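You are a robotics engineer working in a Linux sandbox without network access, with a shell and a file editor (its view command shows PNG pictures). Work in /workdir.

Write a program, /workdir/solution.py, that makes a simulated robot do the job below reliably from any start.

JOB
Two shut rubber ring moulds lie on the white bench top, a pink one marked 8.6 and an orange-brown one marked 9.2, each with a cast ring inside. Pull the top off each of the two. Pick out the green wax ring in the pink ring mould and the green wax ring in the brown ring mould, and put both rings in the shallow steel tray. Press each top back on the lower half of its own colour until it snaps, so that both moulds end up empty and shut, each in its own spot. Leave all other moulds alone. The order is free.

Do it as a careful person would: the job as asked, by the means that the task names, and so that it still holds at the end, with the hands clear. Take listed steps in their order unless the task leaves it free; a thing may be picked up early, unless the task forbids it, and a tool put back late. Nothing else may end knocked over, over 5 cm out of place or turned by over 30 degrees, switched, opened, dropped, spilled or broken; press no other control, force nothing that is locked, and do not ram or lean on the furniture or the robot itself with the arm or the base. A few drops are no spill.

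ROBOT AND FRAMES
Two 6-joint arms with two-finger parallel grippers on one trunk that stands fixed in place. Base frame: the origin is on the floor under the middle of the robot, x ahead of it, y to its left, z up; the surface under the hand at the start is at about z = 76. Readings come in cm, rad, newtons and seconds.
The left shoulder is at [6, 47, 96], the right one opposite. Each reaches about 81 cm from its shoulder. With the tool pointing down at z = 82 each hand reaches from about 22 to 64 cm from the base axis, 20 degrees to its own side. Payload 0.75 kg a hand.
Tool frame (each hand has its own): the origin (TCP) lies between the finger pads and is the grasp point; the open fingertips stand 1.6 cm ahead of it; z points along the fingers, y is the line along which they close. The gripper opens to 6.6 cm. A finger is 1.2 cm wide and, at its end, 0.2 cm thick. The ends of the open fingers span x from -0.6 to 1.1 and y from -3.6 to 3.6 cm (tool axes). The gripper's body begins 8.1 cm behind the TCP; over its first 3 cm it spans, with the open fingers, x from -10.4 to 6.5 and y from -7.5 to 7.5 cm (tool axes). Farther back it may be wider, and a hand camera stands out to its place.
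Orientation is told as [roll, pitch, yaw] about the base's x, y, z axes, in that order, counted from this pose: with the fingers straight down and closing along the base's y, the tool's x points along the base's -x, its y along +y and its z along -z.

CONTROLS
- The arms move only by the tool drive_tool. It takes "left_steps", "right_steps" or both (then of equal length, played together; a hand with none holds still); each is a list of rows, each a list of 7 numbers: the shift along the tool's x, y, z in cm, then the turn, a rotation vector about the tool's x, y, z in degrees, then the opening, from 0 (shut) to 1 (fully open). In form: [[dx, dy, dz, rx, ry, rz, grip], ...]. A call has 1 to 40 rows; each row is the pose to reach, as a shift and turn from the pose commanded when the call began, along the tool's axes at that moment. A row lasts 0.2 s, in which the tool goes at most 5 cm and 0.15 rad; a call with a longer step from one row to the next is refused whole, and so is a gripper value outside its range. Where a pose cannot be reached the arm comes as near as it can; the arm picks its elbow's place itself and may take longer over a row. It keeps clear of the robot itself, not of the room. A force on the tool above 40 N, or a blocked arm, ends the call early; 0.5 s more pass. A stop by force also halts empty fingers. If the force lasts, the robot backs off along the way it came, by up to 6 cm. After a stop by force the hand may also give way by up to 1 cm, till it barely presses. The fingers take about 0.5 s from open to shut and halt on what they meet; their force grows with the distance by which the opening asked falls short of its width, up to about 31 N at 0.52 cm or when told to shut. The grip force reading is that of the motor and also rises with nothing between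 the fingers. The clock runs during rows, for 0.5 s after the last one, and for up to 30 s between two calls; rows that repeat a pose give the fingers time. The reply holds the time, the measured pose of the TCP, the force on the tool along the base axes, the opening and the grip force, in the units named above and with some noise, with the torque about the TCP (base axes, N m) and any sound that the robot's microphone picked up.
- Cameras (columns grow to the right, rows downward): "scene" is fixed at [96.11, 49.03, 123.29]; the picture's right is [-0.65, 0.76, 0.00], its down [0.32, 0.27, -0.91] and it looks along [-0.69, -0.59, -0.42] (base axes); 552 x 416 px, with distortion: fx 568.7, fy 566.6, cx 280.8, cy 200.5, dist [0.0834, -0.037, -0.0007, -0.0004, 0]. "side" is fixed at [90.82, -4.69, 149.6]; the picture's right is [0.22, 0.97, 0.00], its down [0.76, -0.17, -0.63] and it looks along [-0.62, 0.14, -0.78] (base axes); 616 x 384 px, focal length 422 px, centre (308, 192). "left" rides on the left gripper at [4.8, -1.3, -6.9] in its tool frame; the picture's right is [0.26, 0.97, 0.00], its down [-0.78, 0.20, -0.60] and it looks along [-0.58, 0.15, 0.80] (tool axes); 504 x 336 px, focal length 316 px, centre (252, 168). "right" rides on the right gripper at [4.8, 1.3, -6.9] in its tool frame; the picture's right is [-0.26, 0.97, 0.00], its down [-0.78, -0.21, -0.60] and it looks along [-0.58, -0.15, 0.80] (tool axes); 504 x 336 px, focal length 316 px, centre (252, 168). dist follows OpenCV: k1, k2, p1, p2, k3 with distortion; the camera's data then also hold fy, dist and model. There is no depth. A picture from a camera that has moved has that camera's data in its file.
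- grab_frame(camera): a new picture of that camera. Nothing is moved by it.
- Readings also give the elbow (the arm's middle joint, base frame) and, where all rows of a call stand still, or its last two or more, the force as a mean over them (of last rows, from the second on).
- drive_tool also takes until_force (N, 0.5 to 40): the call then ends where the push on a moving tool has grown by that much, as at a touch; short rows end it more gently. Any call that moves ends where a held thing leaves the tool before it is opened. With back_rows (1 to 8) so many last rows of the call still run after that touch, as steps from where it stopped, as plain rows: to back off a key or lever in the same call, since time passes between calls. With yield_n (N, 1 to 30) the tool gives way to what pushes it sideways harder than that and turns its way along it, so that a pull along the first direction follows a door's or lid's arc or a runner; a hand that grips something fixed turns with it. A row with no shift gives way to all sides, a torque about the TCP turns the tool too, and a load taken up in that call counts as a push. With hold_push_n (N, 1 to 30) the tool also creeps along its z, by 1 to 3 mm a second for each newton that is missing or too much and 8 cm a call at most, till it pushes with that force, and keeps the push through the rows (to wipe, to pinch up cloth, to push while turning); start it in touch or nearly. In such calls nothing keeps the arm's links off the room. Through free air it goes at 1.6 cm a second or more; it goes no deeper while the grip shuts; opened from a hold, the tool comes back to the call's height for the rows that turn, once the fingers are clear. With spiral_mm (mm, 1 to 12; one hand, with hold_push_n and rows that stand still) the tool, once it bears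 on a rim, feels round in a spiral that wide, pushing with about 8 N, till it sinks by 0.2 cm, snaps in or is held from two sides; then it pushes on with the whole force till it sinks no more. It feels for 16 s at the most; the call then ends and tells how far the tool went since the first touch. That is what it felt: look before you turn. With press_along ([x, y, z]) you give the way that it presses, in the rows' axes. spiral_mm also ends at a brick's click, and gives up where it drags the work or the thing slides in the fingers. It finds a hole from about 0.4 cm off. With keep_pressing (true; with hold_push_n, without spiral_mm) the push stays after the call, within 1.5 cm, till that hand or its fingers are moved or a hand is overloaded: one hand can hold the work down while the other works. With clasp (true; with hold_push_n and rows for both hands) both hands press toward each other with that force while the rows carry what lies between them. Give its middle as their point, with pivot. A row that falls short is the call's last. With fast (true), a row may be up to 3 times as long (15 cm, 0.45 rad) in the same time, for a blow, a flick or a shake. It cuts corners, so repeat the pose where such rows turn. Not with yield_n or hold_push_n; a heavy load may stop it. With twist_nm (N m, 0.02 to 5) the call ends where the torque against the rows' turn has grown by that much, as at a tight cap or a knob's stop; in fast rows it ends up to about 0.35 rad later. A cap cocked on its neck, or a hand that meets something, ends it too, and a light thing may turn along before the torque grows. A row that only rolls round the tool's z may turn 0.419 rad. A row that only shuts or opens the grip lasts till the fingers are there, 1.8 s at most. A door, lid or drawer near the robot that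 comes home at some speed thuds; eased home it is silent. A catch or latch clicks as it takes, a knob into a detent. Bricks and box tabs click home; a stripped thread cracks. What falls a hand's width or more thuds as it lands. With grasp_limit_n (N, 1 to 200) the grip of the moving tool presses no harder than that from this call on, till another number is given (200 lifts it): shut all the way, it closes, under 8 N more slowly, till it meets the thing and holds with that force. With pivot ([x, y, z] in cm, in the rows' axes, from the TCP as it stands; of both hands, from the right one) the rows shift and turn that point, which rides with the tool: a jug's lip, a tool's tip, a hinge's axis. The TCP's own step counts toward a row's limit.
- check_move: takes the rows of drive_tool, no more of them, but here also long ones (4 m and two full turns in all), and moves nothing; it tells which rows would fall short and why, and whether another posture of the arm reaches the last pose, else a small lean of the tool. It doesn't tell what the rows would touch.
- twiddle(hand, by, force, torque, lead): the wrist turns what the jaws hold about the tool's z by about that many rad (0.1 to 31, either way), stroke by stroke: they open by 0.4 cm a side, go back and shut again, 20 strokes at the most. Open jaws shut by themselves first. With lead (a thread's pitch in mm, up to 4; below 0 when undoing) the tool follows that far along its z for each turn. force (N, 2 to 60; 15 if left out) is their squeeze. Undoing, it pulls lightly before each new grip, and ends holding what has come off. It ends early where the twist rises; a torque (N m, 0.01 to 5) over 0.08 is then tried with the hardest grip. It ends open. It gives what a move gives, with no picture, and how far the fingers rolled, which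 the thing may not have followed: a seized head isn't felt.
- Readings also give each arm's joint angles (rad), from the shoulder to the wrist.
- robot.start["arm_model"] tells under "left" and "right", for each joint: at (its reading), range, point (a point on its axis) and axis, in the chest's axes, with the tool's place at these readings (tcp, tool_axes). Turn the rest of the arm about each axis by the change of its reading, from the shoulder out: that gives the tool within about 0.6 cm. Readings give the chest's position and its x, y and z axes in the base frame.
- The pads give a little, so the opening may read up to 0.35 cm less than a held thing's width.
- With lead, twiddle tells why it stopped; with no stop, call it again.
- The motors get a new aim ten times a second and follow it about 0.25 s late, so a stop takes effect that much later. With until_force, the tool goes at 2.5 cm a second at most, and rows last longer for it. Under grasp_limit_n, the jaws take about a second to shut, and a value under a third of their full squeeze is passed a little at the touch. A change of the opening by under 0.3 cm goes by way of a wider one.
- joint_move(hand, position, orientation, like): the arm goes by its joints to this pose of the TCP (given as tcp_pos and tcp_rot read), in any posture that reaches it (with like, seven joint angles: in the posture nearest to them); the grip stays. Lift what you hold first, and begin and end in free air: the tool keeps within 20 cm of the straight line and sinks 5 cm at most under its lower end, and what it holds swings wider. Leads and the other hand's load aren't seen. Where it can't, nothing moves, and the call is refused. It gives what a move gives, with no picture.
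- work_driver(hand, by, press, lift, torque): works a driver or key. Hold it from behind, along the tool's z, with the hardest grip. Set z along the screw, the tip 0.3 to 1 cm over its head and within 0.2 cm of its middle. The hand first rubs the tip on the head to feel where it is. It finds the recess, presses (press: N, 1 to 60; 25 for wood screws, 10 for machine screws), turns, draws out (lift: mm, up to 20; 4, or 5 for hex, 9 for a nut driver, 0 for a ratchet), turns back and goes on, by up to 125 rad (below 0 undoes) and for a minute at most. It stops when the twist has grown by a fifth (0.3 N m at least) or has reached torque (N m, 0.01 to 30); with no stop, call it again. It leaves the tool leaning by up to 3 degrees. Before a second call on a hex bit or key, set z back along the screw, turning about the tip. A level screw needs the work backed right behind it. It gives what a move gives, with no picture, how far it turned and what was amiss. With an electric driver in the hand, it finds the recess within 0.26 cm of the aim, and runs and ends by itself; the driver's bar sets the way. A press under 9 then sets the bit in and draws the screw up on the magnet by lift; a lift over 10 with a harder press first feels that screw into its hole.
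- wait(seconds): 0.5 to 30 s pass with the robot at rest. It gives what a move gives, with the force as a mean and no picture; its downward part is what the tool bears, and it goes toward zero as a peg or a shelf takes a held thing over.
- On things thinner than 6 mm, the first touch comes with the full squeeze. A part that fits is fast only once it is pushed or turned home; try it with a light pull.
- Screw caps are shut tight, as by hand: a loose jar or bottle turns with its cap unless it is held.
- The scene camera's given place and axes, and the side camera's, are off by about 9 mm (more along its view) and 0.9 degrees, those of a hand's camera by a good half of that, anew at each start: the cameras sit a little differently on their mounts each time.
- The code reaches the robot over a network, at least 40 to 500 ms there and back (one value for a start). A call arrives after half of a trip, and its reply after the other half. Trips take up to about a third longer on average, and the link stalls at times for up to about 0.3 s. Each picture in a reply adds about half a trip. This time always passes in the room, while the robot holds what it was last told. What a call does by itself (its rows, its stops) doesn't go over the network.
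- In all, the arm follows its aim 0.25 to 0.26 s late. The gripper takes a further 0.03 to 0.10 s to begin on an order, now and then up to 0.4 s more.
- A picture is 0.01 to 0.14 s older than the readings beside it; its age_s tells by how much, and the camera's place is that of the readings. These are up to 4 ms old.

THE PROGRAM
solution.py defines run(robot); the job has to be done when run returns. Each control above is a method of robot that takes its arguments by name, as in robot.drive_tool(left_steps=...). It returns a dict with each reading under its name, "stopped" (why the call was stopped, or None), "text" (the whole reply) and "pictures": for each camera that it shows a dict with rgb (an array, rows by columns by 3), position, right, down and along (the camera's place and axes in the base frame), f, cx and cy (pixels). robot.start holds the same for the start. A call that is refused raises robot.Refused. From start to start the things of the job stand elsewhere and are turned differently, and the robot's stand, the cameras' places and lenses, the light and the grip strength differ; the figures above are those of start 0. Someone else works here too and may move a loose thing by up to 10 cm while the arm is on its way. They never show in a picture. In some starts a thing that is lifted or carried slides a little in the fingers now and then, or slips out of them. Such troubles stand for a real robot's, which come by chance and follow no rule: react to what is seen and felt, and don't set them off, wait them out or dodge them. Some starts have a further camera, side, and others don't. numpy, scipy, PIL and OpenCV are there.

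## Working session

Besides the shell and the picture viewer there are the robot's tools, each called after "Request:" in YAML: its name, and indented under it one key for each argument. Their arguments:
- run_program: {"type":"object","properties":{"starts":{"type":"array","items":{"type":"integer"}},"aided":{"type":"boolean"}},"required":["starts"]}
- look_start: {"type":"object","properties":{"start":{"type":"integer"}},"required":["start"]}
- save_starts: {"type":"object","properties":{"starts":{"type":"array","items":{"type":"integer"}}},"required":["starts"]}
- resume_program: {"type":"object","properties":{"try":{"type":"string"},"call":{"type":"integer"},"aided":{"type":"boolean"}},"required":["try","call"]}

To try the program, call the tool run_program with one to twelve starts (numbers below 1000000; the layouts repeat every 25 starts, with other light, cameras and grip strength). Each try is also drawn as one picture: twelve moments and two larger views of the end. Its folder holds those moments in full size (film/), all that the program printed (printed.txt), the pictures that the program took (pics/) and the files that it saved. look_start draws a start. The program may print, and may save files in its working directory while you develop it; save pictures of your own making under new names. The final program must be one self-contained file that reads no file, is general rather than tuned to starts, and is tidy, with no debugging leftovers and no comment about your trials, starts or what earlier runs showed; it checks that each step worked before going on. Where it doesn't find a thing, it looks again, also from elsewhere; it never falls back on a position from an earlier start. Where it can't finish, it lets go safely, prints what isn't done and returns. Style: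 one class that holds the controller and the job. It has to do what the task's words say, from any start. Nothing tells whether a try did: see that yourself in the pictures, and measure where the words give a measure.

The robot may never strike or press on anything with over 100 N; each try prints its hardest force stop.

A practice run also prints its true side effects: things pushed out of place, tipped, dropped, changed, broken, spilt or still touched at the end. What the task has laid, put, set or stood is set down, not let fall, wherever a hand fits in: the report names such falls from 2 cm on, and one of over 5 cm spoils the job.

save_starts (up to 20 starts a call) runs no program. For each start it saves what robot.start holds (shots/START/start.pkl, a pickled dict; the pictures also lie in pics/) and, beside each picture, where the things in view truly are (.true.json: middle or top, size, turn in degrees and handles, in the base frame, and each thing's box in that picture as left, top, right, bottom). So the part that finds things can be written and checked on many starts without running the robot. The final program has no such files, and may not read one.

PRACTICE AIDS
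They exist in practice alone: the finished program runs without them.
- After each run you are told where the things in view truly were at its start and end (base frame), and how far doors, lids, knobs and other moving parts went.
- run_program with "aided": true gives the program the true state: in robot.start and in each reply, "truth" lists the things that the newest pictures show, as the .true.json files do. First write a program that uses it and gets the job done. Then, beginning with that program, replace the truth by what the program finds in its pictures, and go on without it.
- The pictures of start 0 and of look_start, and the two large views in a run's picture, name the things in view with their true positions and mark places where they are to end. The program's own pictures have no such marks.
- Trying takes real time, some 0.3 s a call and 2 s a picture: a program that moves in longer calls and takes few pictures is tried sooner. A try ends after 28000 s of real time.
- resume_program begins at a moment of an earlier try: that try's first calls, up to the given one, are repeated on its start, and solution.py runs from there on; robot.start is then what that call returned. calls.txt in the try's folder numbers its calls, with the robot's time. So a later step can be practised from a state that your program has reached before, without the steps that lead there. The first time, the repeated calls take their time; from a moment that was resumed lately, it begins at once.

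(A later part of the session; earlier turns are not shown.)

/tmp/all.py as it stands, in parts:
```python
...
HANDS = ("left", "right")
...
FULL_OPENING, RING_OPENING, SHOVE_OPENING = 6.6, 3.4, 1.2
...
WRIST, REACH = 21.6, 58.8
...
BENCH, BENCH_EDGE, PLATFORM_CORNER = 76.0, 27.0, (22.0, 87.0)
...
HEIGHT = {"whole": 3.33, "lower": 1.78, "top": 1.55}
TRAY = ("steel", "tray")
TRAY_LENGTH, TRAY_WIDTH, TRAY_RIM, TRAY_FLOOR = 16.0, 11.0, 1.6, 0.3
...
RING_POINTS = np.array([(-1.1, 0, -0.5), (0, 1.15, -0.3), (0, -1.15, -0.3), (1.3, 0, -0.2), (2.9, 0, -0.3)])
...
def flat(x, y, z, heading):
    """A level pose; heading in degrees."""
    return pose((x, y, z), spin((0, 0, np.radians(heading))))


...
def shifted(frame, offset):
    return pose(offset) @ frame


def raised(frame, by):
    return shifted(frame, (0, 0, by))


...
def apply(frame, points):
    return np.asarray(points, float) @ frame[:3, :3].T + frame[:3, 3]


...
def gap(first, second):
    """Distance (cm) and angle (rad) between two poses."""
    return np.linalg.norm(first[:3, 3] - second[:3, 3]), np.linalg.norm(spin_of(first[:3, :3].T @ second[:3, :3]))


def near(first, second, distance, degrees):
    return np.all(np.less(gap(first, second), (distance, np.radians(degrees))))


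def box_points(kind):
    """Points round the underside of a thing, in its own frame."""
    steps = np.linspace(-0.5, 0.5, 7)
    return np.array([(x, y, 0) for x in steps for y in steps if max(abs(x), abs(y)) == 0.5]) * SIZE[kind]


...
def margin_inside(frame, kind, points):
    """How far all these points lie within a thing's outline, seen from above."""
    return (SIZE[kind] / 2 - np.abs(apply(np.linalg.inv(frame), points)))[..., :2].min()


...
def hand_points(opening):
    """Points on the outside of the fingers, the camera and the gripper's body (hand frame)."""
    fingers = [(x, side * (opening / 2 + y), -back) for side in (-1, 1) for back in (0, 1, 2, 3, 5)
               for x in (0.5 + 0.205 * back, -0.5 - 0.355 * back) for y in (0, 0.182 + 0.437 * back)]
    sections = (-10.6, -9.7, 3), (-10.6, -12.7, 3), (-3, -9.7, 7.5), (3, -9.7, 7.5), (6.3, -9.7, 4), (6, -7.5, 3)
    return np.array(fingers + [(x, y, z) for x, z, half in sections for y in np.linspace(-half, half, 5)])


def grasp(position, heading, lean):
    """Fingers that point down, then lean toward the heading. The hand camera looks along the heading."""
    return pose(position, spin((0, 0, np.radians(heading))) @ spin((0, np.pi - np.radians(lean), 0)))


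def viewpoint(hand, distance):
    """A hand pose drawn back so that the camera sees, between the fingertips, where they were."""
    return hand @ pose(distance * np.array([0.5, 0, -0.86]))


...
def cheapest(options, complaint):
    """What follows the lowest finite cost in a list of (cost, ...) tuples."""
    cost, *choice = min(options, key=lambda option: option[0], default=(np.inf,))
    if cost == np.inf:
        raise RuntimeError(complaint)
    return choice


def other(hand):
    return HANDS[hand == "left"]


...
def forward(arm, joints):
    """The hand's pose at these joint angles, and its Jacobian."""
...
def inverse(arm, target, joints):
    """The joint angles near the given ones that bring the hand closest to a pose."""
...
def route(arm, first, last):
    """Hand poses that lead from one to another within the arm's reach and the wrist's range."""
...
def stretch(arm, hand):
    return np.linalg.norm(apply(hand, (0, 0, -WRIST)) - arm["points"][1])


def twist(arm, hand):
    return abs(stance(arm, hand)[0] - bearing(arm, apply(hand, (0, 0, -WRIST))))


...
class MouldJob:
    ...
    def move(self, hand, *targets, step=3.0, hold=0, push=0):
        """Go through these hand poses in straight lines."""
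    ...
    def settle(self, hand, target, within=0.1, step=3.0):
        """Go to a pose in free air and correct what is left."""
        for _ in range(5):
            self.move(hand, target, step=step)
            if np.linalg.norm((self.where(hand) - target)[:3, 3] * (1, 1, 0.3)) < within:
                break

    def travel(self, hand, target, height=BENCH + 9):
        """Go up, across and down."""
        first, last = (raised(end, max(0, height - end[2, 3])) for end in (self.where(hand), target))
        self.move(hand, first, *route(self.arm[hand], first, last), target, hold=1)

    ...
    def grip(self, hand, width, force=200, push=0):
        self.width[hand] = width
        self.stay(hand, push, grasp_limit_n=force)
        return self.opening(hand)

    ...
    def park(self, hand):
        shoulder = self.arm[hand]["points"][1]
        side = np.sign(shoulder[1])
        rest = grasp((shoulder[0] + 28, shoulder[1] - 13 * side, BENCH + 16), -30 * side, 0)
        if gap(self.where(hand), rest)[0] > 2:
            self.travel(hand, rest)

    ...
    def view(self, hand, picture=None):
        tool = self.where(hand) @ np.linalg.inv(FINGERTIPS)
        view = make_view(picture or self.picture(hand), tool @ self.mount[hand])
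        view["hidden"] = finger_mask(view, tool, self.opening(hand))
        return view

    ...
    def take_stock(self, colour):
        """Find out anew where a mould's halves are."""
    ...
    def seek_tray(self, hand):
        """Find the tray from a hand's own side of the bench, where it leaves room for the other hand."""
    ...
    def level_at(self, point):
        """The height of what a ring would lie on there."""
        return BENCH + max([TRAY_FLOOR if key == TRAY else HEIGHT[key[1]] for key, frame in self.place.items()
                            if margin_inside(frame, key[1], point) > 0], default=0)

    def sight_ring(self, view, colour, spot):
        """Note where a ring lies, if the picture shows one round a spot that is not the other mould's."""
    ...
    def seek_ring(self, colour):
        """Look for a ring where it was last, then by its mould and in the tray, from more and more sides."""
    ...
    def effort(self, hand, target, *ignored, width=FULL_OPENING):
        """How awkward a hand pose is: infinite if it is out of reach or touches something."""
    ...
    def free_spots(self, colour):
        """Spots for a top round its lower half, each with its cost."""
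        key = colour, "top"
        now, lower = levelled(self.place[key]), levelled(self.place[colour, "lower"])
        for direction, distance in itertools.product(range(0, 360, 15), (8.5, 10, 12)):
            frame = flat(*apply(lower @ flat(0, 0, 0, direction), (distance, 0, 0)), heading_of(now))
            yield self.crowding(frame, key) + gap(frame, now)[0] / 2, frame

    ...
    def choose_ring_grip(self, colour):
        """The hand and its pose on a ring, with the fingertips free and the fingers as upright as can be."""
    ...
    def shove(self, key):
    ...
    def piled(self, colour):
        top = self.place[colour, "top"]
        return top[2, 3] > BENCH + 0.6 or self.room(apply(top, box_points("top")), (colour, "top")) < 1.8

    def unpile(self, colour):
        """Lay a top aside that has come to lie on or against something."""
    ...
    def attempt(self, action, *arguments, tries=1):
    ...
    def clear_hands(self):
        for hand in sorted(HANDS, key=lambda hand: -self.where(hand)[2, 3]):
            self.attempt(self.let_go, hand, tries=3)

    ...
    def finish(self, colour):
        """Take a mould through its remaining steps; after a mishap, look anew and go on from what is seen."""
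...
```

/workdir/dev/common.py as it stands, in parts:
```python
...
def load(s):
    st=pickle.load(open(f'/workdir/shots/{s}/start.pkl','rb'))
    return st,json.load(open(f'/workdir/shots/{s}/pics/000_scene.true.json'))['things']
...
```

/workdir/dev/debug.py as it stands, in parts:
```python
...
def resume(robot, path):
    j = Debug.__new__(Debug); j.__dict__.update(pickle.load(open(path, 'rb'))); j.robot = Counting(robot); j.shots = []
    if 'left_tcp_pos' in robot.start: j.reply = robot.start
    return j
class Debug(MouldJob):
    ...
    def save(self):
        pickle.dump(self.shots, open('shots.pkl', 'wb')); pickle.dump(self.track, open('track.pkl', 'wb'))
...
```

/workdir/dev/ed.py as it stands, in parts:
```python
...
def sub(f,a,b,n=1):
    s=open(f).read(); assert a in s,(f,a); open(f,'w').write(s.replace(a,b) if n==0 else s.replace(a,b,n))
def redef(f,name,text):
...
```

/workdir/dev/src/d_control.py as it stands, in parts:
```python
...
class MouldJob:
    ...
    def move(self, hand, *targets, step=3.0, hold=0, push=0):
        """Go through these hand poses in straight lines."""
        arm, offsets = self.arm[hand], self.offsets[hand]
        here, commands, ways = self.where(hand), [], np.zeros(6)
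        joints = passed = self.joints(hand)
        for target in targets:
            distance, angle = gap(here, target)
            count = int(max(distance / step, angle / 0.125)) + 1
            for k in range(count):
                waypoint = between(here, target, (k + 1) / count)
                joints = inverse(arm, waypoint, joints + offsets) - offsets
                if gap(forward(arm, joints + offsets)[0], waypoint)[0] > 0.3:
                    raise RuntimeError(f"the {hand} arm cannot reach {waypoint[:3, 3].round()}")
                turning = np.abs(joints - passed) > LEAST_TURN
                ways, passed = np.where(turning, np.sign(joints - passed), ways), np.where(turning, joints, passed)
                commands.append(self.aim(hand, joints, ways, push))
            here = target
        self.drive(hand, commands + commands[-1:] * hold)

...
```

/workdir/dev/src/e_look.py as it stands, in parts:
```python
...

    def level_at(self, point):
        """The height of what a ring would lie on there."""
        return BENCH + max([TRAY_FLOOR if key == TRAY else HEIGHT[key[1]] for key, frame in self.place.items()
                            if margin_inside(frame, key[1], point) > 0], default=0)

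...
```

```bash
cd /workdir; head -c 29000 dev/src/f_job.py
```

```text
    # ------------------------------------------------------------ planning

    def room(self, points, *ignored):
        """The least distance from these points to the tray and the mould parts."""
        return min((box_distance(frame, key[1], points).min() for key, frame in self.place.items()
                    if key not in ignored), default=np.inf)

    def effort(self, hand, target, *ignored, width=FULL_OPENING):
        """How awkward a hand pose is: infinite if it is out of reach or touches something."""
        arm = self.arm[hand]
        if not all(in_reach(arm, one) for one in (target, raised(target, 3), raised(viewpoint(target, 5.5), 1))):
            return np.inf
        points = apply(target, hand_points(width))
        room = self.room(points, *ignored) if points[:, 2].min() > BENCH - 0.4 else 0
        strain = max(0, stretch(arm, target) - 53) ** 2 / 3 + max(0, twist(arm, target) - 100) / 15
        return strain + 8 * max(0, 1 - room) if room > 0.1 else np.inf

    def crowding(self, frame, *ignored):
        """How bad a spot is for a mould part: it should be on the bench's near, bare strip and clear of other things."""
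        points = apply(frame, box_points("top"))
        room = self.room(points, *ignored)
        if room < 2.4 or points[:, 0].min() < BENCH_EDGE + 1:
            return np.inf
        farthest = max(home[0, 3] for home in self.home.values())
        return 3 * max(0, 3.2 - room) + 1.5 * max(0, frame[0, 3] - farthest)

    def grips(self, key, target, then=None):
        """Hands and their poses on a part, each with the cost of taking it to a target and, if possible, farther."""
        for hand, end, lean, along in itertools.product(HANDS, (0, 180), (-26, -10, 10, 25), (0.2, -1.6, 1.6, -2.7, 2.7)):
            hold = flat(0, 0, 0, end) @ grasp((along, 0, 0.72), 0, lean)
            effort = max(self.effort(hand, frame @ hold, key) for frame in (self.place[key], target))
            if then is not None and self.effort(hand, then @ hold, key) == np.inf:
                effort += 8
            yield effort + (lean + 26) / 5 + 3 * abs(along), hand, hold

    def choose_grip(self, key, target, then=None):
        return cheapest(self.grips(key, target, then), f"no hand can move the {key[0]} mould's {key[1]} part")

    def choose_shove(self, key):
        """The hand that can push a top lengthwise into the open, and its poses before and after."""
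        middle, options = levelled(self.place[key] @ pose((0, 0, HEIGHT["top"] / 2))), []
        for hand, way, end, lean in itertools.product(HANDS, (-1, 1), (0, 180), (0, -20, 20)):
            first, last = (middle @ grasp((way * x, 0, 0.5), end, lean) for x in (-5.5, 2.8))
            room = self.room(apply(middle @ pose((7 * way, 0, 0)), box_points("top")), key, (key[0], "lower"))
            cost = self.effort(hand, first, width=SHOVE_OPENING) + self.effort(hand, last, key, width=SHOVE_OPENING)
            if last[0, 3] > BENCH_EDGE + 6:
                options.append((cost + abs(lean) / 4 + 10 * max(0, 2 - room) + last[0, 3], hand, first, last))
        return cheapest(options, f"no hand can get at the {key[0]} top")

    def nearby(self, key):
        """Poses near a part's own to which it could be moved, each with its cost."""
        now = self.place[key]
        for x, y, turn in itertools.product((0, -3, 3, -6), (0, -3, 3, -7, 7, -12, 12), range(-90, 91, 15)):
            frame = flat(now[0, 3] + x, now[1, 3] + y, BENCH, heading_of(now) + turn)
            cost = 12 + np.hypot(x, y) / 3 + abs(turn) / 30 + self.crowding(frame, key) if x or y or turn else 0
            if cost < np.inf:
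                yield cost, frame

    def choose_split(self, colour):
        """Where a mould is best opened, which hand holds it there, and both hands' poses on it."""
        key, options = (colour, "whole"), []
        for (cost, frame), holder, end in itertools.product(self.nearby(key), HANDS, (0, 180)):
            holds = [flat(0, 0, 0, end) @ hold for hold in (grasp((-2, 0, 0.75), 0, 42), grasp((0.2, 0, 2.5), 0, -26))]
            effort = sum(self.effort(hand, frame @ hold, key) for hand, hold in zip((holder, other(holder)), holds))
            options.append((cost + effort, frame, holder, holds))
        return cheapest(options, f"there is no room to open the {colour} mould")

    def choose_emptying(self, colour):
        """Where a lower half should lie for upright fingers to get at its ring."""
        key = colour, "lower"
        options = [(cost + self.effort(hand, frame @ CAVITY @ grasp((0, 0, 0), end, 0), key), frame)
                   for (cost, frame), hand, end in itertools.product(self.nearby(key), HANDS, (0, 180))]
        return cheapest(options, f"there is no room to empty the {colour} mould")[0]

    def free_spots(self, colour):
        """Spots for a top round its lower half, each with its cost."""
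        key = colour, "top"
        now, lower = levelled(self.place[key]), levelled(self.place[colour, "lower"])
        for direction, distance in itertools.product(range(0, 360, 15), (8.5, 10, 12)):
            frame = flat(*apply(lower @ flat(0, 0, 0, direction), (distance, 0, 0)), heading_of(now))
            yield self.crowding(frame, key) + gap(frame, now)[0] / 2, frame

    def choose_spot(self, hand, colour, hold, away=None):
        """A free spot for a top in the hand; if a direction is given, on that side of its lower half."""
        lower = self.place[colour, "lower"]
        options = [(cost + self.effort(hand, frame @ hold, (colour, "top")), frame) for cost, frame in self.free_spots(colour)
                   if away is None or (frame - lower)[:3, 3] @ away > 2]
        return cheapest(options, f"there is no free spot for the {colour} top")[0]

    def choose_ring_grip(self, colour):
        """The hand and its pose on a ring, with the fingertips free and the fingers as upright as can be."""
        ring, options = self.ring[colour], []
        under = [key for key, frame in self.place.items() if margin_inside(frame, key[1], ring[:3, 3]) > 0]
        fingers = hand_points(RING_OPENING)
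        for hand, end, turn, lean in itertools.product(HANDS, (0, 180), (0, -25, 25, -45, 45), (0, -15, 15, 30)):
            hold = grasp((0, 0, 0), end + turn, lean)
            tips, ends = (apply(ring @ hold, fingers[fingers[:, 2] >= -back]) for back in (0, 2))
            if self.room(tips, *under) > 0.05:
                room = margin_inside(self.place[TRAY], "tray", ends) if TRAY in under else self.room(ends, *under)
                cost = self.effort(hand, ring @ hold, *self.place) + 40 * max(0, 0.6 - room)
                options.append((cost + 2 * abs(lean) + abs(turn) / 3 + end / 45, hand, hold))
        return cheapest(options, f"no hand can get at the ring of the {colour} mould")

    def choose_drop(self, hand, load):
        """The hand pose that lays a ring, given by points in the hand's frame, on a free part of the tray's floor."""
        tray, arm, options = self.place[TRAY], self.arm[hand], []
        taken = [point for colour in self.delivered() for point in apply(self.ring[colour], RING_POINTS)]
        fingers = hand_points(RING_OPENING)
        outline = np.r_[load, fingers[fingers[:, 2] > -1.5]]
        for x, y, turn, lean in itertools.product(range(-5, 6), (-2, -1, 0, 1, 2), (0, -30, 30), range(0, 41, 10)):
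            spot = apply(tray, (x, y, TRAY_FLOOR))
            target, upright = (grasp(spot, bearing(arm, spot) + turn, angle) for angle in (lean, 0))
            target = raised(target, spot[2] - apply(target, load)[:, 2].min())
            points = np.r_[apply(target, outline), apply(upright, load)]
            margin = margin_inside(tray, "tray", points)
            if margin > 1.5 and in_reach(arm, target):
                spacing = min([np.hypot(*(points - point).T[:2]).min() for point in taken], default=2)
                cost = self.effort(hand, target, TRAY, width=RING_OPENING) / 5 + lean / 10 - abs(x)
                options.append((cost + 4 * max(0, 2.6 - margin) + 10 * max(0, 2 - spacing), target))
        return cheapest(options, f"the {hand} hand cannot reach into the tray")[0]

    # ------------------------------------------------------------ handling

    def approach(self, hand, key, hold):
        """Look at a part from just behind a grip on it; returns the hand's pose for that grip."""
        expected = self.place[key]
        self.travel(hand, raised(viewpoint(expected @ hold, 5.5), 1), BENCH + 5)
        view = self.view(hand)
        if self.sight(view, *key) is None or not near(expected, self.place[key], 1.5, 15):
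            raise RuntimeError(f"the {key[0]} mould's {key[1]} part is not seen where it was")
        if key[1] == "lower" and self.ring_state[key[0]] != "inside" and has_wax(view, self.place[key]):
            self.ring_state[key[0]] = "inside"
            raise RuntimeError(f"the {key[0]} mould is not empty")
        return self.place[key] @ hold

    def clamp(self, hand, target, entry):
        self.settle(hand, entry, 0.25)
        self.settle(hand, target, 0.2, step=1)
        if abs(self.grip(hand, 0) - MOULD_WIDTH) > 0.3:
            raise RuntimeError(f"the {hand} hand has missed the mould")

    def carry(self, hand, target, load, *ignored):
        """Take a load, given by points in the hand's frame, over a pose, as low as the things on the way allow."""
        here, points = self.where(hand), np.r_[load, hand_points(self.opening(hand))]
        for height in np.arange(max(here[2, 3], target[2, 3] + 0.7), BENCH + 7, 0.2):
            first, last = (raised(end, height - end[2, 3]) for end in (here, target))
            path = route(self.arm[hand], first, last)
            swept = np.concatenate([apply(between(*leg, share), points) for leg in zip([first] + path, path)
                                    for share in np.linspace(0, 1, 7)])
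            if self.room(swept, *ignored) > 0.9:
                break
        self.move(hand, first, step=0.6)
        self.move(hand, *path, step=2)

    def release(self, hand, width=FULL_OPENING):
        self.stay(hand)
        self.grip(hand, width)
        self.move(hand, raised(self.where(hand), 4), step=2)
        if width < FULL_OPENING:
            self.grip(hand, FULL_OPENING)

    def set_down(self, hand, key, frame, hold):
        self.carry(hand, frame @ hold, apply(np.linalg.inv(hold), box_points(key[1])), key)
        self.move(hand, raised(frame @ hold, -0.15), step=0.6)
        self.place[key] = frame
        self.release(hand)

    def relocate(self, key, frame, look=True):
        hand, hold = self.choose_grip(key, frame)
        self.park(other(hand))
        target = self.approach(hand, key, hold) if look else self.place[key] @ hold
        if not look:
            self.travel(hand, raised(target, 5))
        self.clamp(hand, target, shifted(target, HEIGHT[key[1]] * self.place[key][:3, 2]))
        self.set_down(hand, key, frame, hold)

    def shove(self, key):
        hand, first, last = self.choose_shove(key)
        self.park(other(hand))
        self.travel(hand, raised(first, 4))
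        self.grip(hand, SHOVE_OPENING)
        self.move(hand, first, last, step=1)
        self.move(hand, raised(between(last, first, 0.15), 0.5), raised(between(last, first, 0.15), 5), step=1.5)
        self.grip(hand, FULL_OPENING)
        self.take_stock(key[0])

    def held_top(self, hand, colour, hold):
        """The hand's pose on the top that it holds, as its camera shows it."""
        view, guess = self.view(hand), self.where(hand) @ np.linalg.inv(hold)
        area = silhouette(view, guess, "top")
        for blob in blobs(rubber_mask(view, colour), 5000):
            if blob[area].mean() > 0.6:
                frame, misfit = fit_part([(view, outline_rays(view, blob))], guess, HEIGHT["top"], 0.3, 2)
                LOG('   inhand', FS(guess), FS(frame), np.mean(np.abs(misfit) < 1.5))
                if np.mean(np.abs(misfit) < 1.5) > 0.7:
                    return np.linalg.inv(frame) @ self.where(hand)
        return None

    def lower_in_view(self, hand, colour, hold):
        """The share of a lower half's place, as seen past the top in the hand, that has the mould's colour."""
        view = self.view(hand)
        held = silhouette(view, self.where(hand) @ np.linalg.inv(SEAT @ hold), "whole")
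        area = silhouette(view, self.place[colour, "lower"], "lower") & ~held & ~view["hidden"]
        share = rubber_mask(view, colour)[area].sum() / max(area.sum(), 1)
        LOG('   lower in view', area.sum(), share)
        return share

    def holding(self, hand):
        return self.width[hand] == 0 and self.opening(hand) > 1

    def let_go(self, hand):
        """Set down what a hand holds, open it and draw it back."""
        target = self.where(hand)
        while self.holding(hand) and BENCH + 0.7 < target[2, 3] > self.where(hand)[2, 3] - 0.35:
            target = raised(target, -0.4)
            self.move(hand, target)
        if self.holding(hand):
            self.grip(hand, min(self.opening(hand) + 1.7, FULL_OPENING))
        if target[2, 3] < BENCH + 5:
            self.move(hand, self.where(hand) @ pose((0, 0, -4)), step=1.5)
        if self.width[hand] < FULL_OPENING:
            self.grip(hand, FULL_OPENING)
        self.park(hand)
        self.reset(hand, raised(self.where(hand), 0.3))

    # ------------------------------------------------------------ the job

    def split(self, colour):
        """Hold a mould's lower half down, pull the top off and lay it aside; first move the mould if the reach asks."""
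        key = colour, "whole"
        frame, holder, (lower_hold, top_hold) = self.choose_split(colour)
        if not near(frame, self.place[key], 1, 5):
            return self.relocate(key, frame)
        puller = other(holder)
        self.park(puller)
        target = self.approach(holder, key, lower_hold)
        self.clamp(holder, target, target @ pose((0, 0, -3)))
        self.stay(holder, push=12)
        target = self.approach(puller, key, top_hold)
        self.clamp(puller, target, raised(target, 1.5))
        target = self.where(puller)
        apart = target[2, 3] - self.where(holder)[2, 3]
        for pull in range(0, 21, 4):
            self.move(puller, raised(target, 1.2), step=0.4, hold=2, push=-pull)
            if self.where(puller)[2, 3] - self.where(holder)[2, 3] > apart + 0.9:
                break
        else:
            raise RuntimeError(f"the {colour} top has not come off")
        lower, hold = levelled(self.place[key]), np.linalg.inv(SEAT) @ top_hold
        self.note(colour, lower=lower, top=lower @ SEAT)
        away = -np.sign(lower_hold[0, 3]) * lower[:3, 0]
        self.move(puller, raised(shifted(target, 2.5 * away), 1.4), step=1)
        self.set_down(puller, (colour, "top"), self.choose_spot(puller, colour, hold, away), hold)
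        self.park(puller)
        self.stay(holder)
        self.grip(holder, FULL_OPENING)
        self.move(holder, self.where(holder) @ pose((0, 0, -4)))

    def piled(self, colour):
        top = self.place[colour, "top"]
        return top[2, 3] > BENCH + 0.6 or self.room(apply(top, box_points("top")), (colour, "top")) < 1.8

    def unpile(self, colour):
        """Lay a top aside that has come to lie on or against something."""
        key = colour, "top"
        spot = cheapest(self.free_spots(colour), f"there is no free spot for the {colour} top")[0]
        if min(self.grips(key, spot), key=lambda option: option[0])[0] < np.inf:
            self.relocate(key, spot, look=False)
        else:
            self.shove(key)

    def move_ring(self, colour):
        """Pick a ring up and lay it in the tray, while the other hand's camera watches the tray."""
        if self.ring_state[colour] == "inside":
            self.ring[colour] = self.place[colour, "lower"] @ CAVITY
            frame = self.choose_emptying(colour)
            if not near(frame, self.place[colour, "lower"], 1, 5):
                return self.relocate((colour, "lower"), frame)
            self.ring[colour] = frame @ CAVITY
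        self.picks[colour] += 1
        hand, hold = self.choose_ring_grip(colour)
        self.seek_tray(other(hand))
        expected = self.ring[colour]
        self.travel(hand, raised(viewpoint(expected @ hold, 5.5), 1), BENCH + 5)
        if not self.sight_ring(self.view(hand), colour, expected[:3, 3]) or not near(expected, self.ring[colour], 1.5, 25):
            raise RuntimeError(f"the ring of the {colour} mould is not seen where it was")
        target, load = self.ring[colour] @ hold, apply(np.linalg.inv(hold), RING_POINTS)
        drop = self.choose_drop(hand, load)
        self.grip(hand, RING_OPENING)
        self.settle(hand, raised(target, 1), 0.12)
        self.move(hand, raised(target, -0.1), step=0.3)
        self.move(hand, raised(target, -0.3), push=3)
        self.grip(hand, 0, force=15, push=8)
        try:
            self.move(hand, raised(self.where(hand), 0.8), step=0.3)
            if not 1.6 < self.opening(hand) < 2.9:
                raise RuntimeError(f"the fingers have missed the ring of the {colour} mould")
            for _ in range(3):
                self.carry(hand, drop, load)
                if same_spot(self.place[TRAY], self.seek_tray(other(hand))):
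                    break
                drop = self.choose_drop(hand, load)
            self.move(hand, raised(drop, 0.6), step=0.6)
            self.move(hand, raised(drop, -0.15), step=0.3)
        finally:
            self.ring[colour] = levelled(self.where(hand) @ np.linalg.inv(hold))
        self.release(hand, RING_OPENING)
        self.park(other(hand))
        self.seek_ring(colour)

    def shut(self, colour):
        """Take a top back to its lower half and press it on."""
        lower, top = (colour, "lower"), (colour, "top")
        hand, hold = self.choose_grip(top, self.place[lower] @ SEAT, self.home[colour] @ SEAT)
        self.park(other(hand))
        self.approach(hand, lower, SEAT @ hold)
        target = self.approach(hand, top, hold)
        self.clamp(hand, target, raised(target, 1.5))
        seat = self.place[lower] @ SEAT
        end, side = np.sign((np.linalg.inv(seat) @ target)[:2, 3])
        self.carry(hand, seat @ pose((end, 3 * side, 0.4)) @ hold, apply(np.linalg.inv(hold), box_points("top")), top)
        seen = None
        if self.lower_in_view(hand, colour, hold) > 0.75:
            self.move(hand, raised(seat @ hold, 1), step=1.5, hold=1)
            seen = self.held_top(hand, colour, hold)
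        if seen is None:
            self.set_down(hand, top, levelled(self.place[top]), hold)
            raise RuntimeError(f"the {colour} lower half is not seen under its top")
        self.settle(hand, raised(seat @ seen, 0.55), 0.07)
        for height in (0.35, 0.15, -0.05):
            self.move(hand, raised(seat @ seen, height))
        self.press(hand, colour, seen, side)

    def secure(self, colour):
        """Press on a top that already lies on its lower half."""
        key = colour, "whole"
        hand, hold = self.choose_grip(key, self.home[colour])
        self.park(other(hand))
        target = self.approach(hand, key, SEAT @ hold)
        self.clamp(hand, target, raised(target, 1.5))
        self.note(colour, lower=self.place[key], top=self.place[key] @ SEAT)
        self.press(hand, colour, hold, 1)

    def press(self, hand, colour, hold, side):
        """Press a held top until it snaps and lift it: if the lower half comes along, set the mould in its spot."""
        self.heard = ""
        self.fast.discard(colour)
        for push in (6, 10, 14, 18):
            self.stay(hand, push)
            if "snap" in self.heard:
                break
        seat = self.where(hand) @ np.linalg.inv(hold)
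        self.move(hand, raised(seat @ hold, 1.1), step=0.4)
        self.move(hand, raised(seat @ pose((0, 2.5 * side, 0)) @ hold, 1.1), step=1.5, hold=1)
        if self.lower_in_view(hand, colour, hold) > 0.25:
            self.place[colour, "top"] = self.where(hand) @ np.linalg.inv(hold)
            self.set_down(hand, (colour, "top"), self.choose_spot(hand, colour, hold), hold)
            raise RuntimeError(f"the {colour} top has not snapped on")
        key, spot = (colour, "whole"), self.home[colour]
        self.note(colour, whole=levelled(seat))
        if self.effort(hand, spot @ SEAT @ hold, key) == np.inf:
            spot = self.place[key]
        self.heard = ""
        self.set_down(hand, key, spot, SEAT @ hold)
        self.approach(hand, key, SEAT @ hold)
        if "pop" not in self.heard:
            self.fast.add(colour)

    def next_step(self, colour):
        whole, ring = self.place.get((colour, "whole")), self.ring_state[colour]
        if whole is None and self.piled(colour):
            return self.unpile
        if ring == "inside" and whole is not None:
            return self.split
        if ring == "inside" or ring == "loose" and self.picks[colour] < MOST_PICKS:
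            return self.move_ring
        if whole is None:
            return self.shut
        return None if colour in self.fast and near(whole, self.home[colour], 1.5, 10) else self.secure

    def attempt(self, action, *arguments, tries=1):
        for _ in range(tries):
            try:
                action(*arguments)
                return True
            except (RuntimeError, self.robot.Refused) as trouble:
                print(trouble)
                LOG('TROUBLE', action.__name__, trouble)
        return False

    def clear_hands(self):
        for hand in sorted(HANDS, key=lambda hand: -self.where(hand)[2, 3]):
            self.attempt(self.let_go, hand, tries=3)

    def prepare(self):
        self.fit_cameras()
        self.glance()
        self.fit_joints()

    def finish(self, colour):
        """Take a mould through its remaining steps; after a mishap, look anew and go on from what is seen."""
        self.picks[colour] = 0
        for _ in range(MOST_STEPS):
            step = self.next_step(colour)
            if step is None:
                return
            LOG('STEP', colour, step.__name__); self.checkpoint(f"c{self.robot.n}")
            if not self.attempt(step, colour):
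                self.clear_hands()
                if not self.attempt(self.take_stock, colour):
                    return
                if step == self.move_ring:
                    self.attempt(self.seek_ring, colour)

    def inspect(self, colour):
        self.take_stock(colour)
        if self.ring_state[colour] != "inside":
            self.seek_ring(colour)

    def work(self):
        if self.attempt(self.prepare, tries=3):
            for colour in COLOURS:
                self.finish(colour)
            self.attempt(self.seek_tray, "right")
            for colour in COLOURS:
                self.attempt(self.inspect, colour)
                self.finish(colour)
        self.clear_hands()
        for colour in COLOURS:
            if colour not in self.delivered():
                print(f"Not done: the ring of the {colour} mould is not in the tray.")
            if colour not in self.fast or self.next_step(colour) == self.secure:
                print(f"Not done: the {colour} mould is not empty, shut and in its spot.")
```

```bash
cd /workdir; cat dev/debug.py dev/inj.py dev/main.py dev/mk.sh dev/xx.py; ls runs/023_start0 | head -30; sed -n 1,200p runs/023_start0/log.txt | cut -c1-260 | grep -n -A45 'DROP' | head -90
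```

```text
import pickle, time, traceback
np.set_printoptions(precision=2, suppress=True, linewidth=200)
def LOG(*a): print(*a, file=open("log.txt", "a"))
def FS(f): return None if f is None else f"{f[:3,3]} h{heading_of(f):.1f} t{tilt_of(f):.1f}"
class Counting:
    def __init__(self, robot): self._r = robot; self.n = 0; self.start = robot.start; self.Refused = robot.Refused
    def __getattr__(self, k):
        f = getattr(self._r, k)
        def call(**kw): self.n += 1; return f(**kw)
        return call
def resume(robot, path):
    j = Debug.__new__(Debug); j.__dict__.update(pickle.load(open(path, 'rb'))); j.robot = Counting(robot); j.shots = []
    if 'left_tcp_pos' in robot.start: j.reply = robot.start
    return j
class Debug(MouldJob):
    def __init__(self, robot):
        robot = Counting(robot)
        self.shots = []; self.track = []; self.truth = robot.start.get('truth'); self.seen = {}
        super().__init__(robot); self.truths(robot.start)
        pickle.dump({k: v for k, v in robot.start.items()}, open('start.pkl', 'wb'))
    def truths(self, r):
        if r.get('truth'):
            self.truth = r['truth']
            for t in self.truth:
                if t['name'] in ('ring mould', 'mould top', 'wax ring') or 'tray' in t['name']:
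                    if 'centre' not in t or t['centre'][0] > 70 or abs(t['centre'][1]) > 40: continue
                    line = f"      T {t['name']} {t['centre']} yaw {t.get('yaw')} tilt {t.get('tilt')} z {t.get('foot_top_z')}"
                    if line not in self.seen: LOG(line)
                    self.seen[line] = 1
    def caller(self):
        return '/'.join(f.name for f in traceback.extract_stack() if f.name in MouldJob.__dict__ and f.name not in ('drive', 'move', 'picture', 'view', 'attempt', 'work'))
    def move(self, hand, *targets, **kw):
        h0 = self.heard
        try: super().move(hand, *targets, **kw)
        finally:
            w = self.where(hand); t = targets[-1]
            LOG(f"{self.reply['time']:.1f} {self.caller()} {hand} {t[:3,3]} {stance(self.arm[hand], t).round()} err {w[:3,3]-t[:3,3]} {np.degrees(gap(w,t)[1]):.1f} F{self.reply[hand+'_force']} o {self.opening(hand)} {self.heard[len(h0):]} {self.reply['stopped'] or ''}")
            self.truths(self.reply)
    def drive(self, hand, *a, **kw):
        super().drive(hand, *a, **kw); q = self.joints(hand)
        self.track.append((hand, q, inverse(self.arm[hand], self.command[hand] @ FINGERTIPS, q), self.reply[hand + '_force'], self.reply[hand + '_wrist_torque'], self.reply['time']))
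    def grip(self, hand, *a, **kw):
        h0 = self.heard; r = super().grip(hand, *a, **kw)
        LOG(f"{self.reply['time']:.1f} grip {hand} {a} -> {r} gf {self.reply[hand+'_gripper_force']} at {self.where(hand)[:3,3]} {self.heard[len(h0):]}"); self.truths(self.reply)
        return r
    def stay(self, hand, push=0, **kw):
        h0 = self.heard; super().stay(hand, push, **kw)
        if not kw: LOG(f"{self.reply['time']:.1f} stay {hand} {push} at {self.where(hand)[:3,3]} F{self.reply[hand+'_force']} {self.heard[len(h0):]}"); self.truths(self.reply)
    def picture(self, camera):
        r = self.robot.grab_frame(camera=camera); p = dict(r['pictures'][camera]); self.truths(r)
        s = dict(cam=camera, tag=self.caller()[-32:], pic=p, read={k: v for k, v in self.reply.items() if k not in ('pictures', 'text', 'truth')}, truth=r.get('truth'), place=dict(self.place))
        if camera in HANDS: s.update(hand=self.where(camera), mount=self.mount[camera], joints=self.joints(camera))
        LOG(f"   picture {len(self.shots)} {camera}"); self.shots.append(s)
        return p
    def sight(self, view, colour, kind, *a, **kw):
        f = super().sight(view, colour, kind, *a, **kw); LOG('   sight', colour, kind, FS(f)); return f
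    def save(self):
        pickle.dump(self.shots, open('shots.pkl', 'wb')); pickle.dump(self.track, open('track.pkl', 'wb'))
    def checkpoint(self, name):
        pickle.dump({k: v for k, v in self.__dict__.items() if k not in ('robot', 'shots')}, open(name + '.pkl', 'wb')); LOG('CHECKPOINT', name, self.reply['time'], 'call', self.robot.n)

class Clumsy(Debug):
    left = 4
    def drive(self, hand, commands, **kw):
        c = self.caller(); names = c.split('/')
        lifted = self.holding(hand) and names[-1] in ('carry', 'split', 'shut', 'press') and len(commands) > 1
        if lifted and self.left and self.rng.random() < (0.45 if names[-1] == 'carry' and 'relocate' not in c and 'press' not in c and np.linalg.norm((commands[-1]-self.command[hand])[:2,3]) > 2.5 else 0.01):
            k = self.rng.integers(1, int(len(commands) * 0.8) + 2)
            commands = commands[:k-1] + [between(([self.command[hand]] + commands)[k-1], commands[k-1], self.rng.random())]
            super().drive(hand, commands[:k], **kw)
            self.left -= 1; self.width[hand] = min(self.opening(hand) + 1.4, FULL_OPENING)
            super().drive(hand, commands[k-1:k] * 3); self.truths(self.reply)
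            LOG('NOTE drop', c, k, len(commands), self.where(hand)[:3, 3])
            raise RuntimeError('DROP')
        super().drive(hand, commands, **kw)
def run(robot):
    j = Clumsy(robot); j.rng = np.random.default_rng(int(robot.start['pictures']['scene']['rgb'].sum()) + SEED)
    try: j.work()
    except Exception: LOG(traceback.format_exc()); print(traceback.format_exc()[-400:])
    finally: j.save()
MOST_STEPS = 14; SEED = 1

def run(robot):
    j = Debug(robot)
    try: j.work()
    except Exception: LOG(traceback.format_exc()); print(traceback.format_exc()[-400:])
    finally: j.save()
cd /workdir; cat dev/src/*.py dev/debug.py dev/${1:-main}.py > solution.py; python3 -c "import solution"

def run(robot):
    j = resume(robot, CK); colour = COL
    def ringtruth():
        j.picture(hand); j.shots.pop()
        t = min((t for t in j.truth if t['name']=='wax ring'), key=lambda t: np.linalg.norm(np.array(t['centre'])-j.where(hand)[:3,3]))
        return np.array(t['centre']), t['tilt']
    try:
        j.clear_hands()
        j.ring[colour] = j.place[colour,'lower'] @ CAVITY
        hand, hold = j.choose_ring_grip(colour)
        for force, dx, deep in CASES:
            j.travel(hand, raised(viewpoint(j.ring[colour] @ hold, 5.5), 1), BENCH + 5)
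            j.sight_ring(j.view(hand), colour)
            target = j.ring[colour] @ pose((dx,0,0)) @ hold; R = j.ring[colour][:3,:3].T
            j.grip(hand, RING_OPENING)
            j.settle(hand, raised(target, 1), 0.12)
            j.move(hand, raised(target, -0.1), step=0.3)
            e0 = R@(j.where(hand)-target)[:3,3]
            if deep: j.move(hand, raised(target, -0.3), push=3)
            e = R@(j.where(hand)-target)[:3,3]; fz = j.reply[hand+'_force'][2]
            b,_ = ringtruth()
            o = j.grip(hand, 0, force=force, push=8*deep); g,tg = ringtruth(); z=(j.where(hand)-target)[2,3]; st=''; at=j.where(hand)
            try: j.move(hand, raised(at, 0.8), step=0.3)
            except RuntimeError: st='SLIP'
            a,ta = ringtruth()
            print(force, dx, j.ring_state[colour], e0, e, fz, f'z{z:.2f} o', o, R@(g-b), tg, 'then', j.opening(hand), R@(a-g), ta, st)
            if st: j.clear_hands(); continue
            j.settle(hand, raised(at, 0.5), 0.07); j.move(hand, raised(at, 0.1), step=0.2)
            j.release(hand, RING_OPENING)
    except Exception: print(traceback.format_exc()[-600:])
    finally: j.save()
CK='/workdir/runs/018_start122/c146.pkl'; COL='pink'; CASES=[(15,d,1) for d in (0,0.3,-0.3,0,0.3,-0.3,0,0.15,-0.5,0.5)]+[(15,d,0) for d in (0,0.3,0,0.3,0,0.3)]
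c116.pkl
c140.pkl
c164.pkl
c189.pkl
c213.pkl
c237.pkl
c261.pkl
c286.pkl
c310.pkl
c32.pkl
c334.pkl
c358.pkl
c383.pkl
c394.pkl
c423.pkl
c454.pkl
c479.pkl
c504.pkl
c514.pkl
c535.pkl
c579.pkl
c604.pkl
c628.pkl
c63.pkl
c652.pkl
c677.pkl
c701.pkl
c725.pkl
c749.pkl
c774.pkl
171:TROUBLE shut DROP
172-164.1 finish/clear_hands/let_go left [37.22  3.22 83.19] [ 91. -26.] err [-0.02  0.07  0.21] 0.3 F[10.0, -13.2, -5.7] o 6.28  
173-165.2 grip left (6.6,) -> 6.59 gf 0.1 at [37.17  3.36 83.37] 
174-170.6 finish/clear_hands/let_go/park/travel left [33.99 34.   92.  ] [-30.   0.] err [ 0.05 -0.01 -0.03] 0.3 F[11.6, -6.8, 0.6] o 6.59  
175-174.7 finish/take_stock/look_at/travel left [34.89  7.68 97.32] [-54.  -5.] err [ 0.   -0.03 -0.15] 0.3 F[-8.3, 12.4, -2.4] o 6.59  
176-   picture 22 left
177-177.2 finish/take_stock/look_at/travel left [38.43  5.48 86.5 ] [-95.  -5.] err [-0.07  0.15 -0.4 ] 0.8 F[-5.0, 6.2, 1.6] o 6.59  
178-   picture 23 left
179-180.9 finish/take_stock/look_at/travel left [33.97  2.36 86.5 ] [-15.  -5.] err [-0.1  -0.04  0.03] 0.2 F[6.4, -10.1, -4.5] o 6.59  
180-   picture 24 left
181-heap [40.33  0.24 76.07] h91.3 t0.0 [37.13  1.7  77.51] h89.5 t32.0 [0.96 0.53 1.52] 213 213
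182-STEP brown unpile
183-CHECKPOINT c116 180.9 call 116
184-192.4 finish/unpile/relocate/travel left [36.75  1.9  83.12] [ 89. -25.] err [ 0.13 -0.23  1.21] 3.0 F[2.3, -2.0, 6.6] o 6.59  
185-193.4 finish/unpile/relocate/clamp/settle left [35.93  1.88 79.44] [ 89. -25.] err [ 0.62 -0.35  3.78] 5.5 F[3.7, -3.7, 8.5] o 6.59  
186-194.4 finish/unpile/relocate/clamp/settle left [35.93  1.88 79.44] [ 89. -25.] err [ 0.68 -0.41  3.67] 3.9 F[2.4, -2.3, 6.2] o 6.59  
187-195.4 finish/unpile/relocate/clamp/settle left [35.93  1.88 79.44] [ 89. -25.] err [ 0.81 -0.35  3.66] 4.0 F[3.2, -2.8, 6.8] o 6.59  
188-196.4 finish/unpile/relocate/clamp/settle left [35.93  1.88 79.44] [ 89. -25.] err [ 0.74 -0.19  3.44] 4.0 F[4.7, -4.0, 4.5] o 6.59  
189-197.4 finish/unpile/relocate/clamp/settle left [35.93  1.88 79.44] [ 89. -25.] err [ 0.71 -0.1   3.35] 3.9 F[4.5, -4.6, 3.5] o 6.59  
190-199.0 finish/unpile/relocate/clamp/settle left [36.75  1.9  78.12] [ 89. -25.] err [0.71 0.01 3.81] 4.8 F[2.9, -2.4, 6.1] o 6.59  
191-200.4 finish/unpile/relocate/clamp/settle left [36.75  1.9  78.12] [ 89. -25.] err [ 0.69 -0.19  3.74] 3.4 F[2.4, -2.7, 5.9] o 6.59  
192-201.8 finish/unpile/relocate/clamp/settle left [36.75  1.9  78.12] [ 89. -25.] err [ 0.71 -0.07  3.82] 3.4 F[1.8, -1.5, 5.5] o 6.59  
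193-203.2 finish/unpile/relocate/clamp/settle left [36.75  1.9  78.12] [ 89. -25.] err [ 0.71 -0.19  3.62] 4.6 F[3.0, -2.3, 6.7] o 6.59  
194-204.6 finish/unpile/relocate/clamp/settle left [36.75  1.9  78.12] [ 89. -25.] err [ 0.8  -0.02  3.74] 5.7 F[5.4, -3.2, 8.2] o 6.59  
195-206.0 grip left (0,) -> 0.0 gf 22.8 at [37.94  1.54 84.57] 
196-TROUBLE unpile the left hand has missed the mould
197-208.0 grip left (6.6,) -> 6.56 gf 0.1 at [38.28  1.04 87.19] 
198-214.0 finish/clear_hands/let_go/park/travel left [33.99 34.   92.  ] [-30.   0.] err [ 2.15 -0.32  4.  ] 2.2 F[11.0, -7.4, 1.7] o 6.56  
199-218.1 finish/take_stock/look_at/travel left [34.82  7.74 97.37] [-54.  -5.] err [0.01 0.22 0.27] 0.1 F[-12.6, 19.2, -7.0] o 6.56  
200-   picture 25 left
```

```bash
cd /workdir; sed -n 112,125p runs/023_start0/calls.txt | cut -c1-400; python3 - <<'E'
import pickle, numpy as np
np.set_printoptions(precision=2, suppress=True, linewidth=200)
t = pickle.load(open('runs/023_start0/track.pkl','rb'))
for e in t:
    if 178<e[-1]<195: print(e[0], e[1], e[2], e[-1])
s = pickle.load(open('runs/023_start0/start.pkl','rb'))
print(s['arm_model']['left']['range'])
print(s.keys())
E
```

```text
112 174.7 s grab_frame
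113 177.2 s drive_tool
114 177.2 s grab_frame
115 180.9 s drive_tool
116 180.9 s grab_frame
117 191.6 s drive_tool
118 192.4 s drive_tool
119 193.4 s drive_tool
120 194.4 s drive_tool
121 195.4 s drive_tool
122 196.4 s drive_tool
123 197.4 s drive_tool
124 199.0 s drive_tool
125 200.4 s drive_tool
left [1.02 0.74 1.03 0.   1.44 0.66] [1.02 0.69 1.03 0.01 1.43 0.66] 180.9
left [ 1.07  0.45  1.83 -0.79  0.26  3.01] [ 1.08  0.46  1.85 -0.95  0.24  3.22] 192.4
left [ 1.07  0.47  1.83 -0.83  0.24  3.01] [ 1.1   0.54  1.88 -1.35  0.2   3.65] 193.4
left [ 1.07  0.47  1.83 -0.8   0.24  3.01] [ 1.1   0.54  1.88 -1.35  0.2   3.65] 194.4
[[-3.05433, 3.05433], [-1.81514, 1.22173], [0.0, 0.0], [0.03491, 3.10669], [-3.05433, 3.05433], [-1.8326, 2.19911], [-3.05433, 3.05433]]
dict_keys(['stopped', 'text', 'time', 'left_tcp_pos', 'left_tcp_rot', 'left_force', 'left_wrist_torque', 'left_opening', 'left_gripper_force', 'left_joint angles', 'left_elbow', 'right_tcp_pos', 'right_tcp_rot', 'right_force', 'right_wrist_torque', 'right_opening', 'right_gripper_force', 'right_joint angles', 'right_elbow', 'chest position', 'chest axes', 'truth', 'pictures', 'arm_model'])
```

```bash
cd /workdir/dev; cat ed.py; cat > /tmp/e1.py <<'E'
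from ed import *
redef(A, 'in_reach', '''def in_range(arm, joints, margin):
    return np.all((arm["range"][:, 0] + margin < joints) & (joints < arm["range"][:, 1] - margin))


def wrist_allows(arm, hand):
    """Whether a hand that leans sideways keeps the joints in their ranges and the wrist bent."""
    joints = arm["at"]
    for waypoint in route(arm, arm["hand"], hand):
        joints = inverse(arm, waypoint, joints)
    return in_range(arm, joints, 0.2) and joints[4] > 0.3


def in_reach(arm, hand):
    off_platform = np.any(apply(hand, hand_points(FULL_OPENING))[:, ::2] > PLATFORM_CORNER, axis=1).all()
    return (off_platform and 22 < stretch(arm, hand) < REACH and twist(arm, hand) < 155
            and (abs(hand[2, 1]) < 0.1 or wrist_allows(arm, hand)))
''')
sub(D, '''                if gap(forward(arm, joints + offsets)[0], waypoint)[0] > 0.3:''',
'''                if gap(forward(arm, joints + offsets)[0], waypoint)[0] > 0.3 or not in_range(arm, joints, 0):''')
redef(F, 'choose_ring_grip', '''    def below(self, point):
        return [key for key, frame in self.place.items() if margin_inside(frame, key[1], point) > 0]

    def ring_grips(self, colour):
        """Hands and their poses on a ring that leave the fingertips free; the more upright, the cheaper."""
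        ring, fingers = self.ring[colour], hand_points(RING_OPENING)
        under = self.below(ring[:3, 3])
        for hand, end, turn, lean in itertools.product(HANDS, (0, 180), (0, -25, 25, -45, 45), (0, -15, 15, 30)):
            hold = grasp((0, 0, 0), end + turn, lean)
            tips, ends = (apply(ring @ hold, fingers[fingers[:, 2] >= -back]) for back in (0, 2))
            room = margin_inside(self.place[TRAY], "tray", ends) if TRAY in under else self.room(ends, *under)
            cost = self.effort(hand, ring @ hold, *self.place) + 40 * max(0, 0.6 - room)
            if self.room(tips, *under) > 0.05 and cost < np.inf:
                yield cost + 2 * abs(lean) + abs(turn) / 3 + end / 45, hand, hold

    def choose_drag(self, colour):
        """The hand whose shut fingers fit into a ring, its pose on the ring, and a shift that leads into the open."""
        ring, options = self.ring[colour], []
        under = self.below(ring[:3, 3])
        shifts = [apply(flat(0, 0, 0, direction), (2.5, 0, 0)) for direction in range(0, 360, 15)]
        shift = max(shifts, key=lambda one: sum(min(self.room(point + one, *under), 2.5)
                                                for point in apply(raised(ring, 0.5), RING_POINTS[:4])))
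        for hand, turn, lean in itertools.product(HANDS, range(0, 360, 15), (0, -15, 15)):
            hold = grasp((0.1, 0, 0.1), turn, lean)
            cost = sum(self.effort(hand, frame @ hold, *self.place) for frame in (ring, shifted(ring, shift)))
            room = self.room(apply(ring @ hold, hand_points(0)), *under)
            options.append((cost + 40 * max(0, 0.6 - room) + abs(lean) / 3, hand, hold, shift))
        return cheapest(options, f"no hand can get at the ring of the {colour} mould")
''')
redef(E, 'level_at', '''    def level_at(self, point):
        """The height of what a ring would lie on there."""
        return BENCH + max([TRAY_FLOOR if key == TRAY else HEIGHT[key[1]] for key in self.below(point)], default=0)
''')
redef(F, 'unpile', '''    def unpile(self, colour):
        """Lay a top aside that has come to lie on or against something; if it can't be taken, push it clear."""
        key = colour, "top"
        spot = cheapest(self.free_spots(colour), f"there is no free spot for the {colour} top")[0]
        if not self.attempt(self.relocate, key, spot, False):
            self.clear_hands()
            self.take_stock(colour)
            if self.piled(colour):
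                self.shove(key)

    def approach_ring(self, hand, colour, hold):
        """Look at a ring from just behind a grip on it; returns the hand's pose for that grip."""
        expected = self.ring[colour]
        self.travel(hand, raised(viewpoint(expected @ hold, 5.5), 1), BENCH + 5)
        seen = self.sight_ring(self.view(hand), colour, expected[:3, 3])
        if not seen or not near(expected, self.ring[colour], 1.5, 25):
            raise RuntimeError(f"the ring of the {colour} mould is not seen where it was")
        return self.ring[colour] @ hold

    def drag_ring(self, colour):
        """Put the shut fingers into a ring that lies against something, and draw it into the open."""
        hand, hold, shift = self.choose_drag(colour)
        self.park(other(hand))
        target = self.approach_ring(hand, colour, hold)
        self.grip(hand, 0.05)
        self.settle(hand, raised(target, 1), 0.12)
        self.move(hand, target, shifted(target, shift), step=0.4)
        self.move(hand, raised(shifted(target, 0.9 * shift), 0.2), raised(shifted(target, 0.9 * shift), 4), step=1)
        self.grip(hand, FULL_OPENING)
        self.ring[colour] = shifted(self.ring[colour], shift)
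        self.seek_ring(colour)
''')
sub(F, '''        top = self.place[colour, "top"]
        return top[2, 3] > BENCH + 0.6 or self.room(apply(top, box_points("top")), (colour, "top")) < 1.8''',
'''        key = colour, "top"
        if key not in self.place:
            return False
        return self.place[key][2, 3] > BENCH + 0.6 or self.room(apply(self.place[key], box_points("top")), key) < 1.8''')
sub(F, 'if whole is None and self.piled(colour):', 'if self.piled(colour):')
sub(F, '''        hand, hold = self.choose_ring_grip(colour)
        self.seek_tray(other(hand))
        expected = self.ring[colour]
        self.travel(hand, raised(viewpoint(expected @ hold, 5.5), 1), BENCH + 5)
        if not self.sight_ring(self.view(hand), colour, expected[:3, 3]) or not near(expected, self.ring[colour], 1.5, 25):
            raise RuntimeError(f"the ring of the {colour} mould is not seen where it was")
        target, load = self.ring[colour] @ hold, apply(np.linalg.inv(hold), RING_POINTS)
''', '''        options = list(self.ring_grips(colour))
        if not options:
            return self.drag_ring(colour)
        _, hand, hold = min(options, key=lambda option: option[0])
        self.seek_tray(other(hand))
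        target, load = self.approach_ring(hand, colour, hold), apply(np.linalg.inv(hold), RING_POINTS)
''')
E
PYTHONPATH=. python3 /tmp/e1.py; cd ..; grep -B1 CHECKPOINT runs/023_start14/log.txt | head -20;  grep -B1 CHECKPOINT runs/023_start0/log.txt | head -12; grep -B1 CHECKPOINT runs/023_start7/log.txt | head -30
cat > dev/xx.py <<'E'

def run(robot):
    j = resume(robot, CK); colour = COL
    try:
        j.clear_hands()
        j.finish(colour)
    except Exception: print(traceback.format_exc()[-600:])
    finally: j.save()
CK='/workdir/runs/023_start0/c116.pkl'; COL='brown'
E
sh dev/mk.sh xx
```

```text
A='/workdir/dev/src/a_head.py'; B='/workdir/dev/src/b_vision.py'; C='/workdir/dev/src/c_find.py'; M='/workdir/dev/src/c_more.py'; D='/workdir/dev/src/d_control.py'; E='/workdir/dev/src/e_look.py'; F='/workdir/dev/src/f_job.py'
def sub(f,a,b,n=1):
    s=open(f).read(); assert a in s,(f,a); open(f,'w').write(s.replace(a,b) if n==0 else s.replace(a,b,n))
def redef(f,name,text):
    import ast
    s=open(f).read(); L=s.split('\n'); i=[k for k,l in enumerate(L) if l.lstrip().startswith(f'def {name}(')][0]; ind=len(L[i])-len(L[i].lstrip()); j=i+1
    while j<len(L) and (not L[j].strip() or len(L[j])-len(L[j].lstrip())>ind): j+=1
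    while not L[j-1].strip(): j-=1
    if not text:
        while j<len(L) and not L[j].strip(): j+=1
    open(f,'w').write('\n'.join(L[:i]+(text.strip('\n').split('\n') if text else [])+L[j:]))
STEP brown split
CHECKPOINT c32 68.2 call 32
--
STEP brown split
CHECKPOINT c44 92.5 call 44
--
STEP brown move_ring
CHECKPOINT c74 151.5 call 74
--
STEP brown move_ring
CHECKPOINT c102 211.4 call 102
--
STEP brown move_ring
CHECKPOINT c113 239.3 call 113
--
STEP brown move_ring
CHECKPOINT c124 267.2 call 124
--
STEP brown shut
CHECKPOINT c136 297.0 call 136
STEP brown split
CHECKPOINT c32 55.4 call 32
--
STEP brown move_ring
CHECKPOINT c63 100.7 call 63
--
STEP brown shut
CHECKPOINT c91 141.5 call 91
--
STEP brown unpile
CHECKPOINT c116 180.9 call 116
--
STEP brown split
CHECKPOINT c32 56.8 call 32
--
STEP brown unpile
CHECKPOINT c66 108.8 call 66
--
STEP brown move_ring
CHECKPOINT c78 135.1 call 78
--
STEP brown shut
CHECKPOINT c108 182.1 call 108
--
STEP pink split
CHECKPOINT c141 217.8 call 141
--
STEP pink split
CHECKPOINT c152 234.4 call 152
--
STEP pink unpile
CHECKPOINT c184 285.6 call 184
--
STEP pink move_ring
CHECKPOINT c195 307.9 call 195
--
STEP pink move_ring
CHECKPOINT c223 361.6 call 223
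--
STEP pink shut
CHECKPOINT c254 417.4 call 254
```

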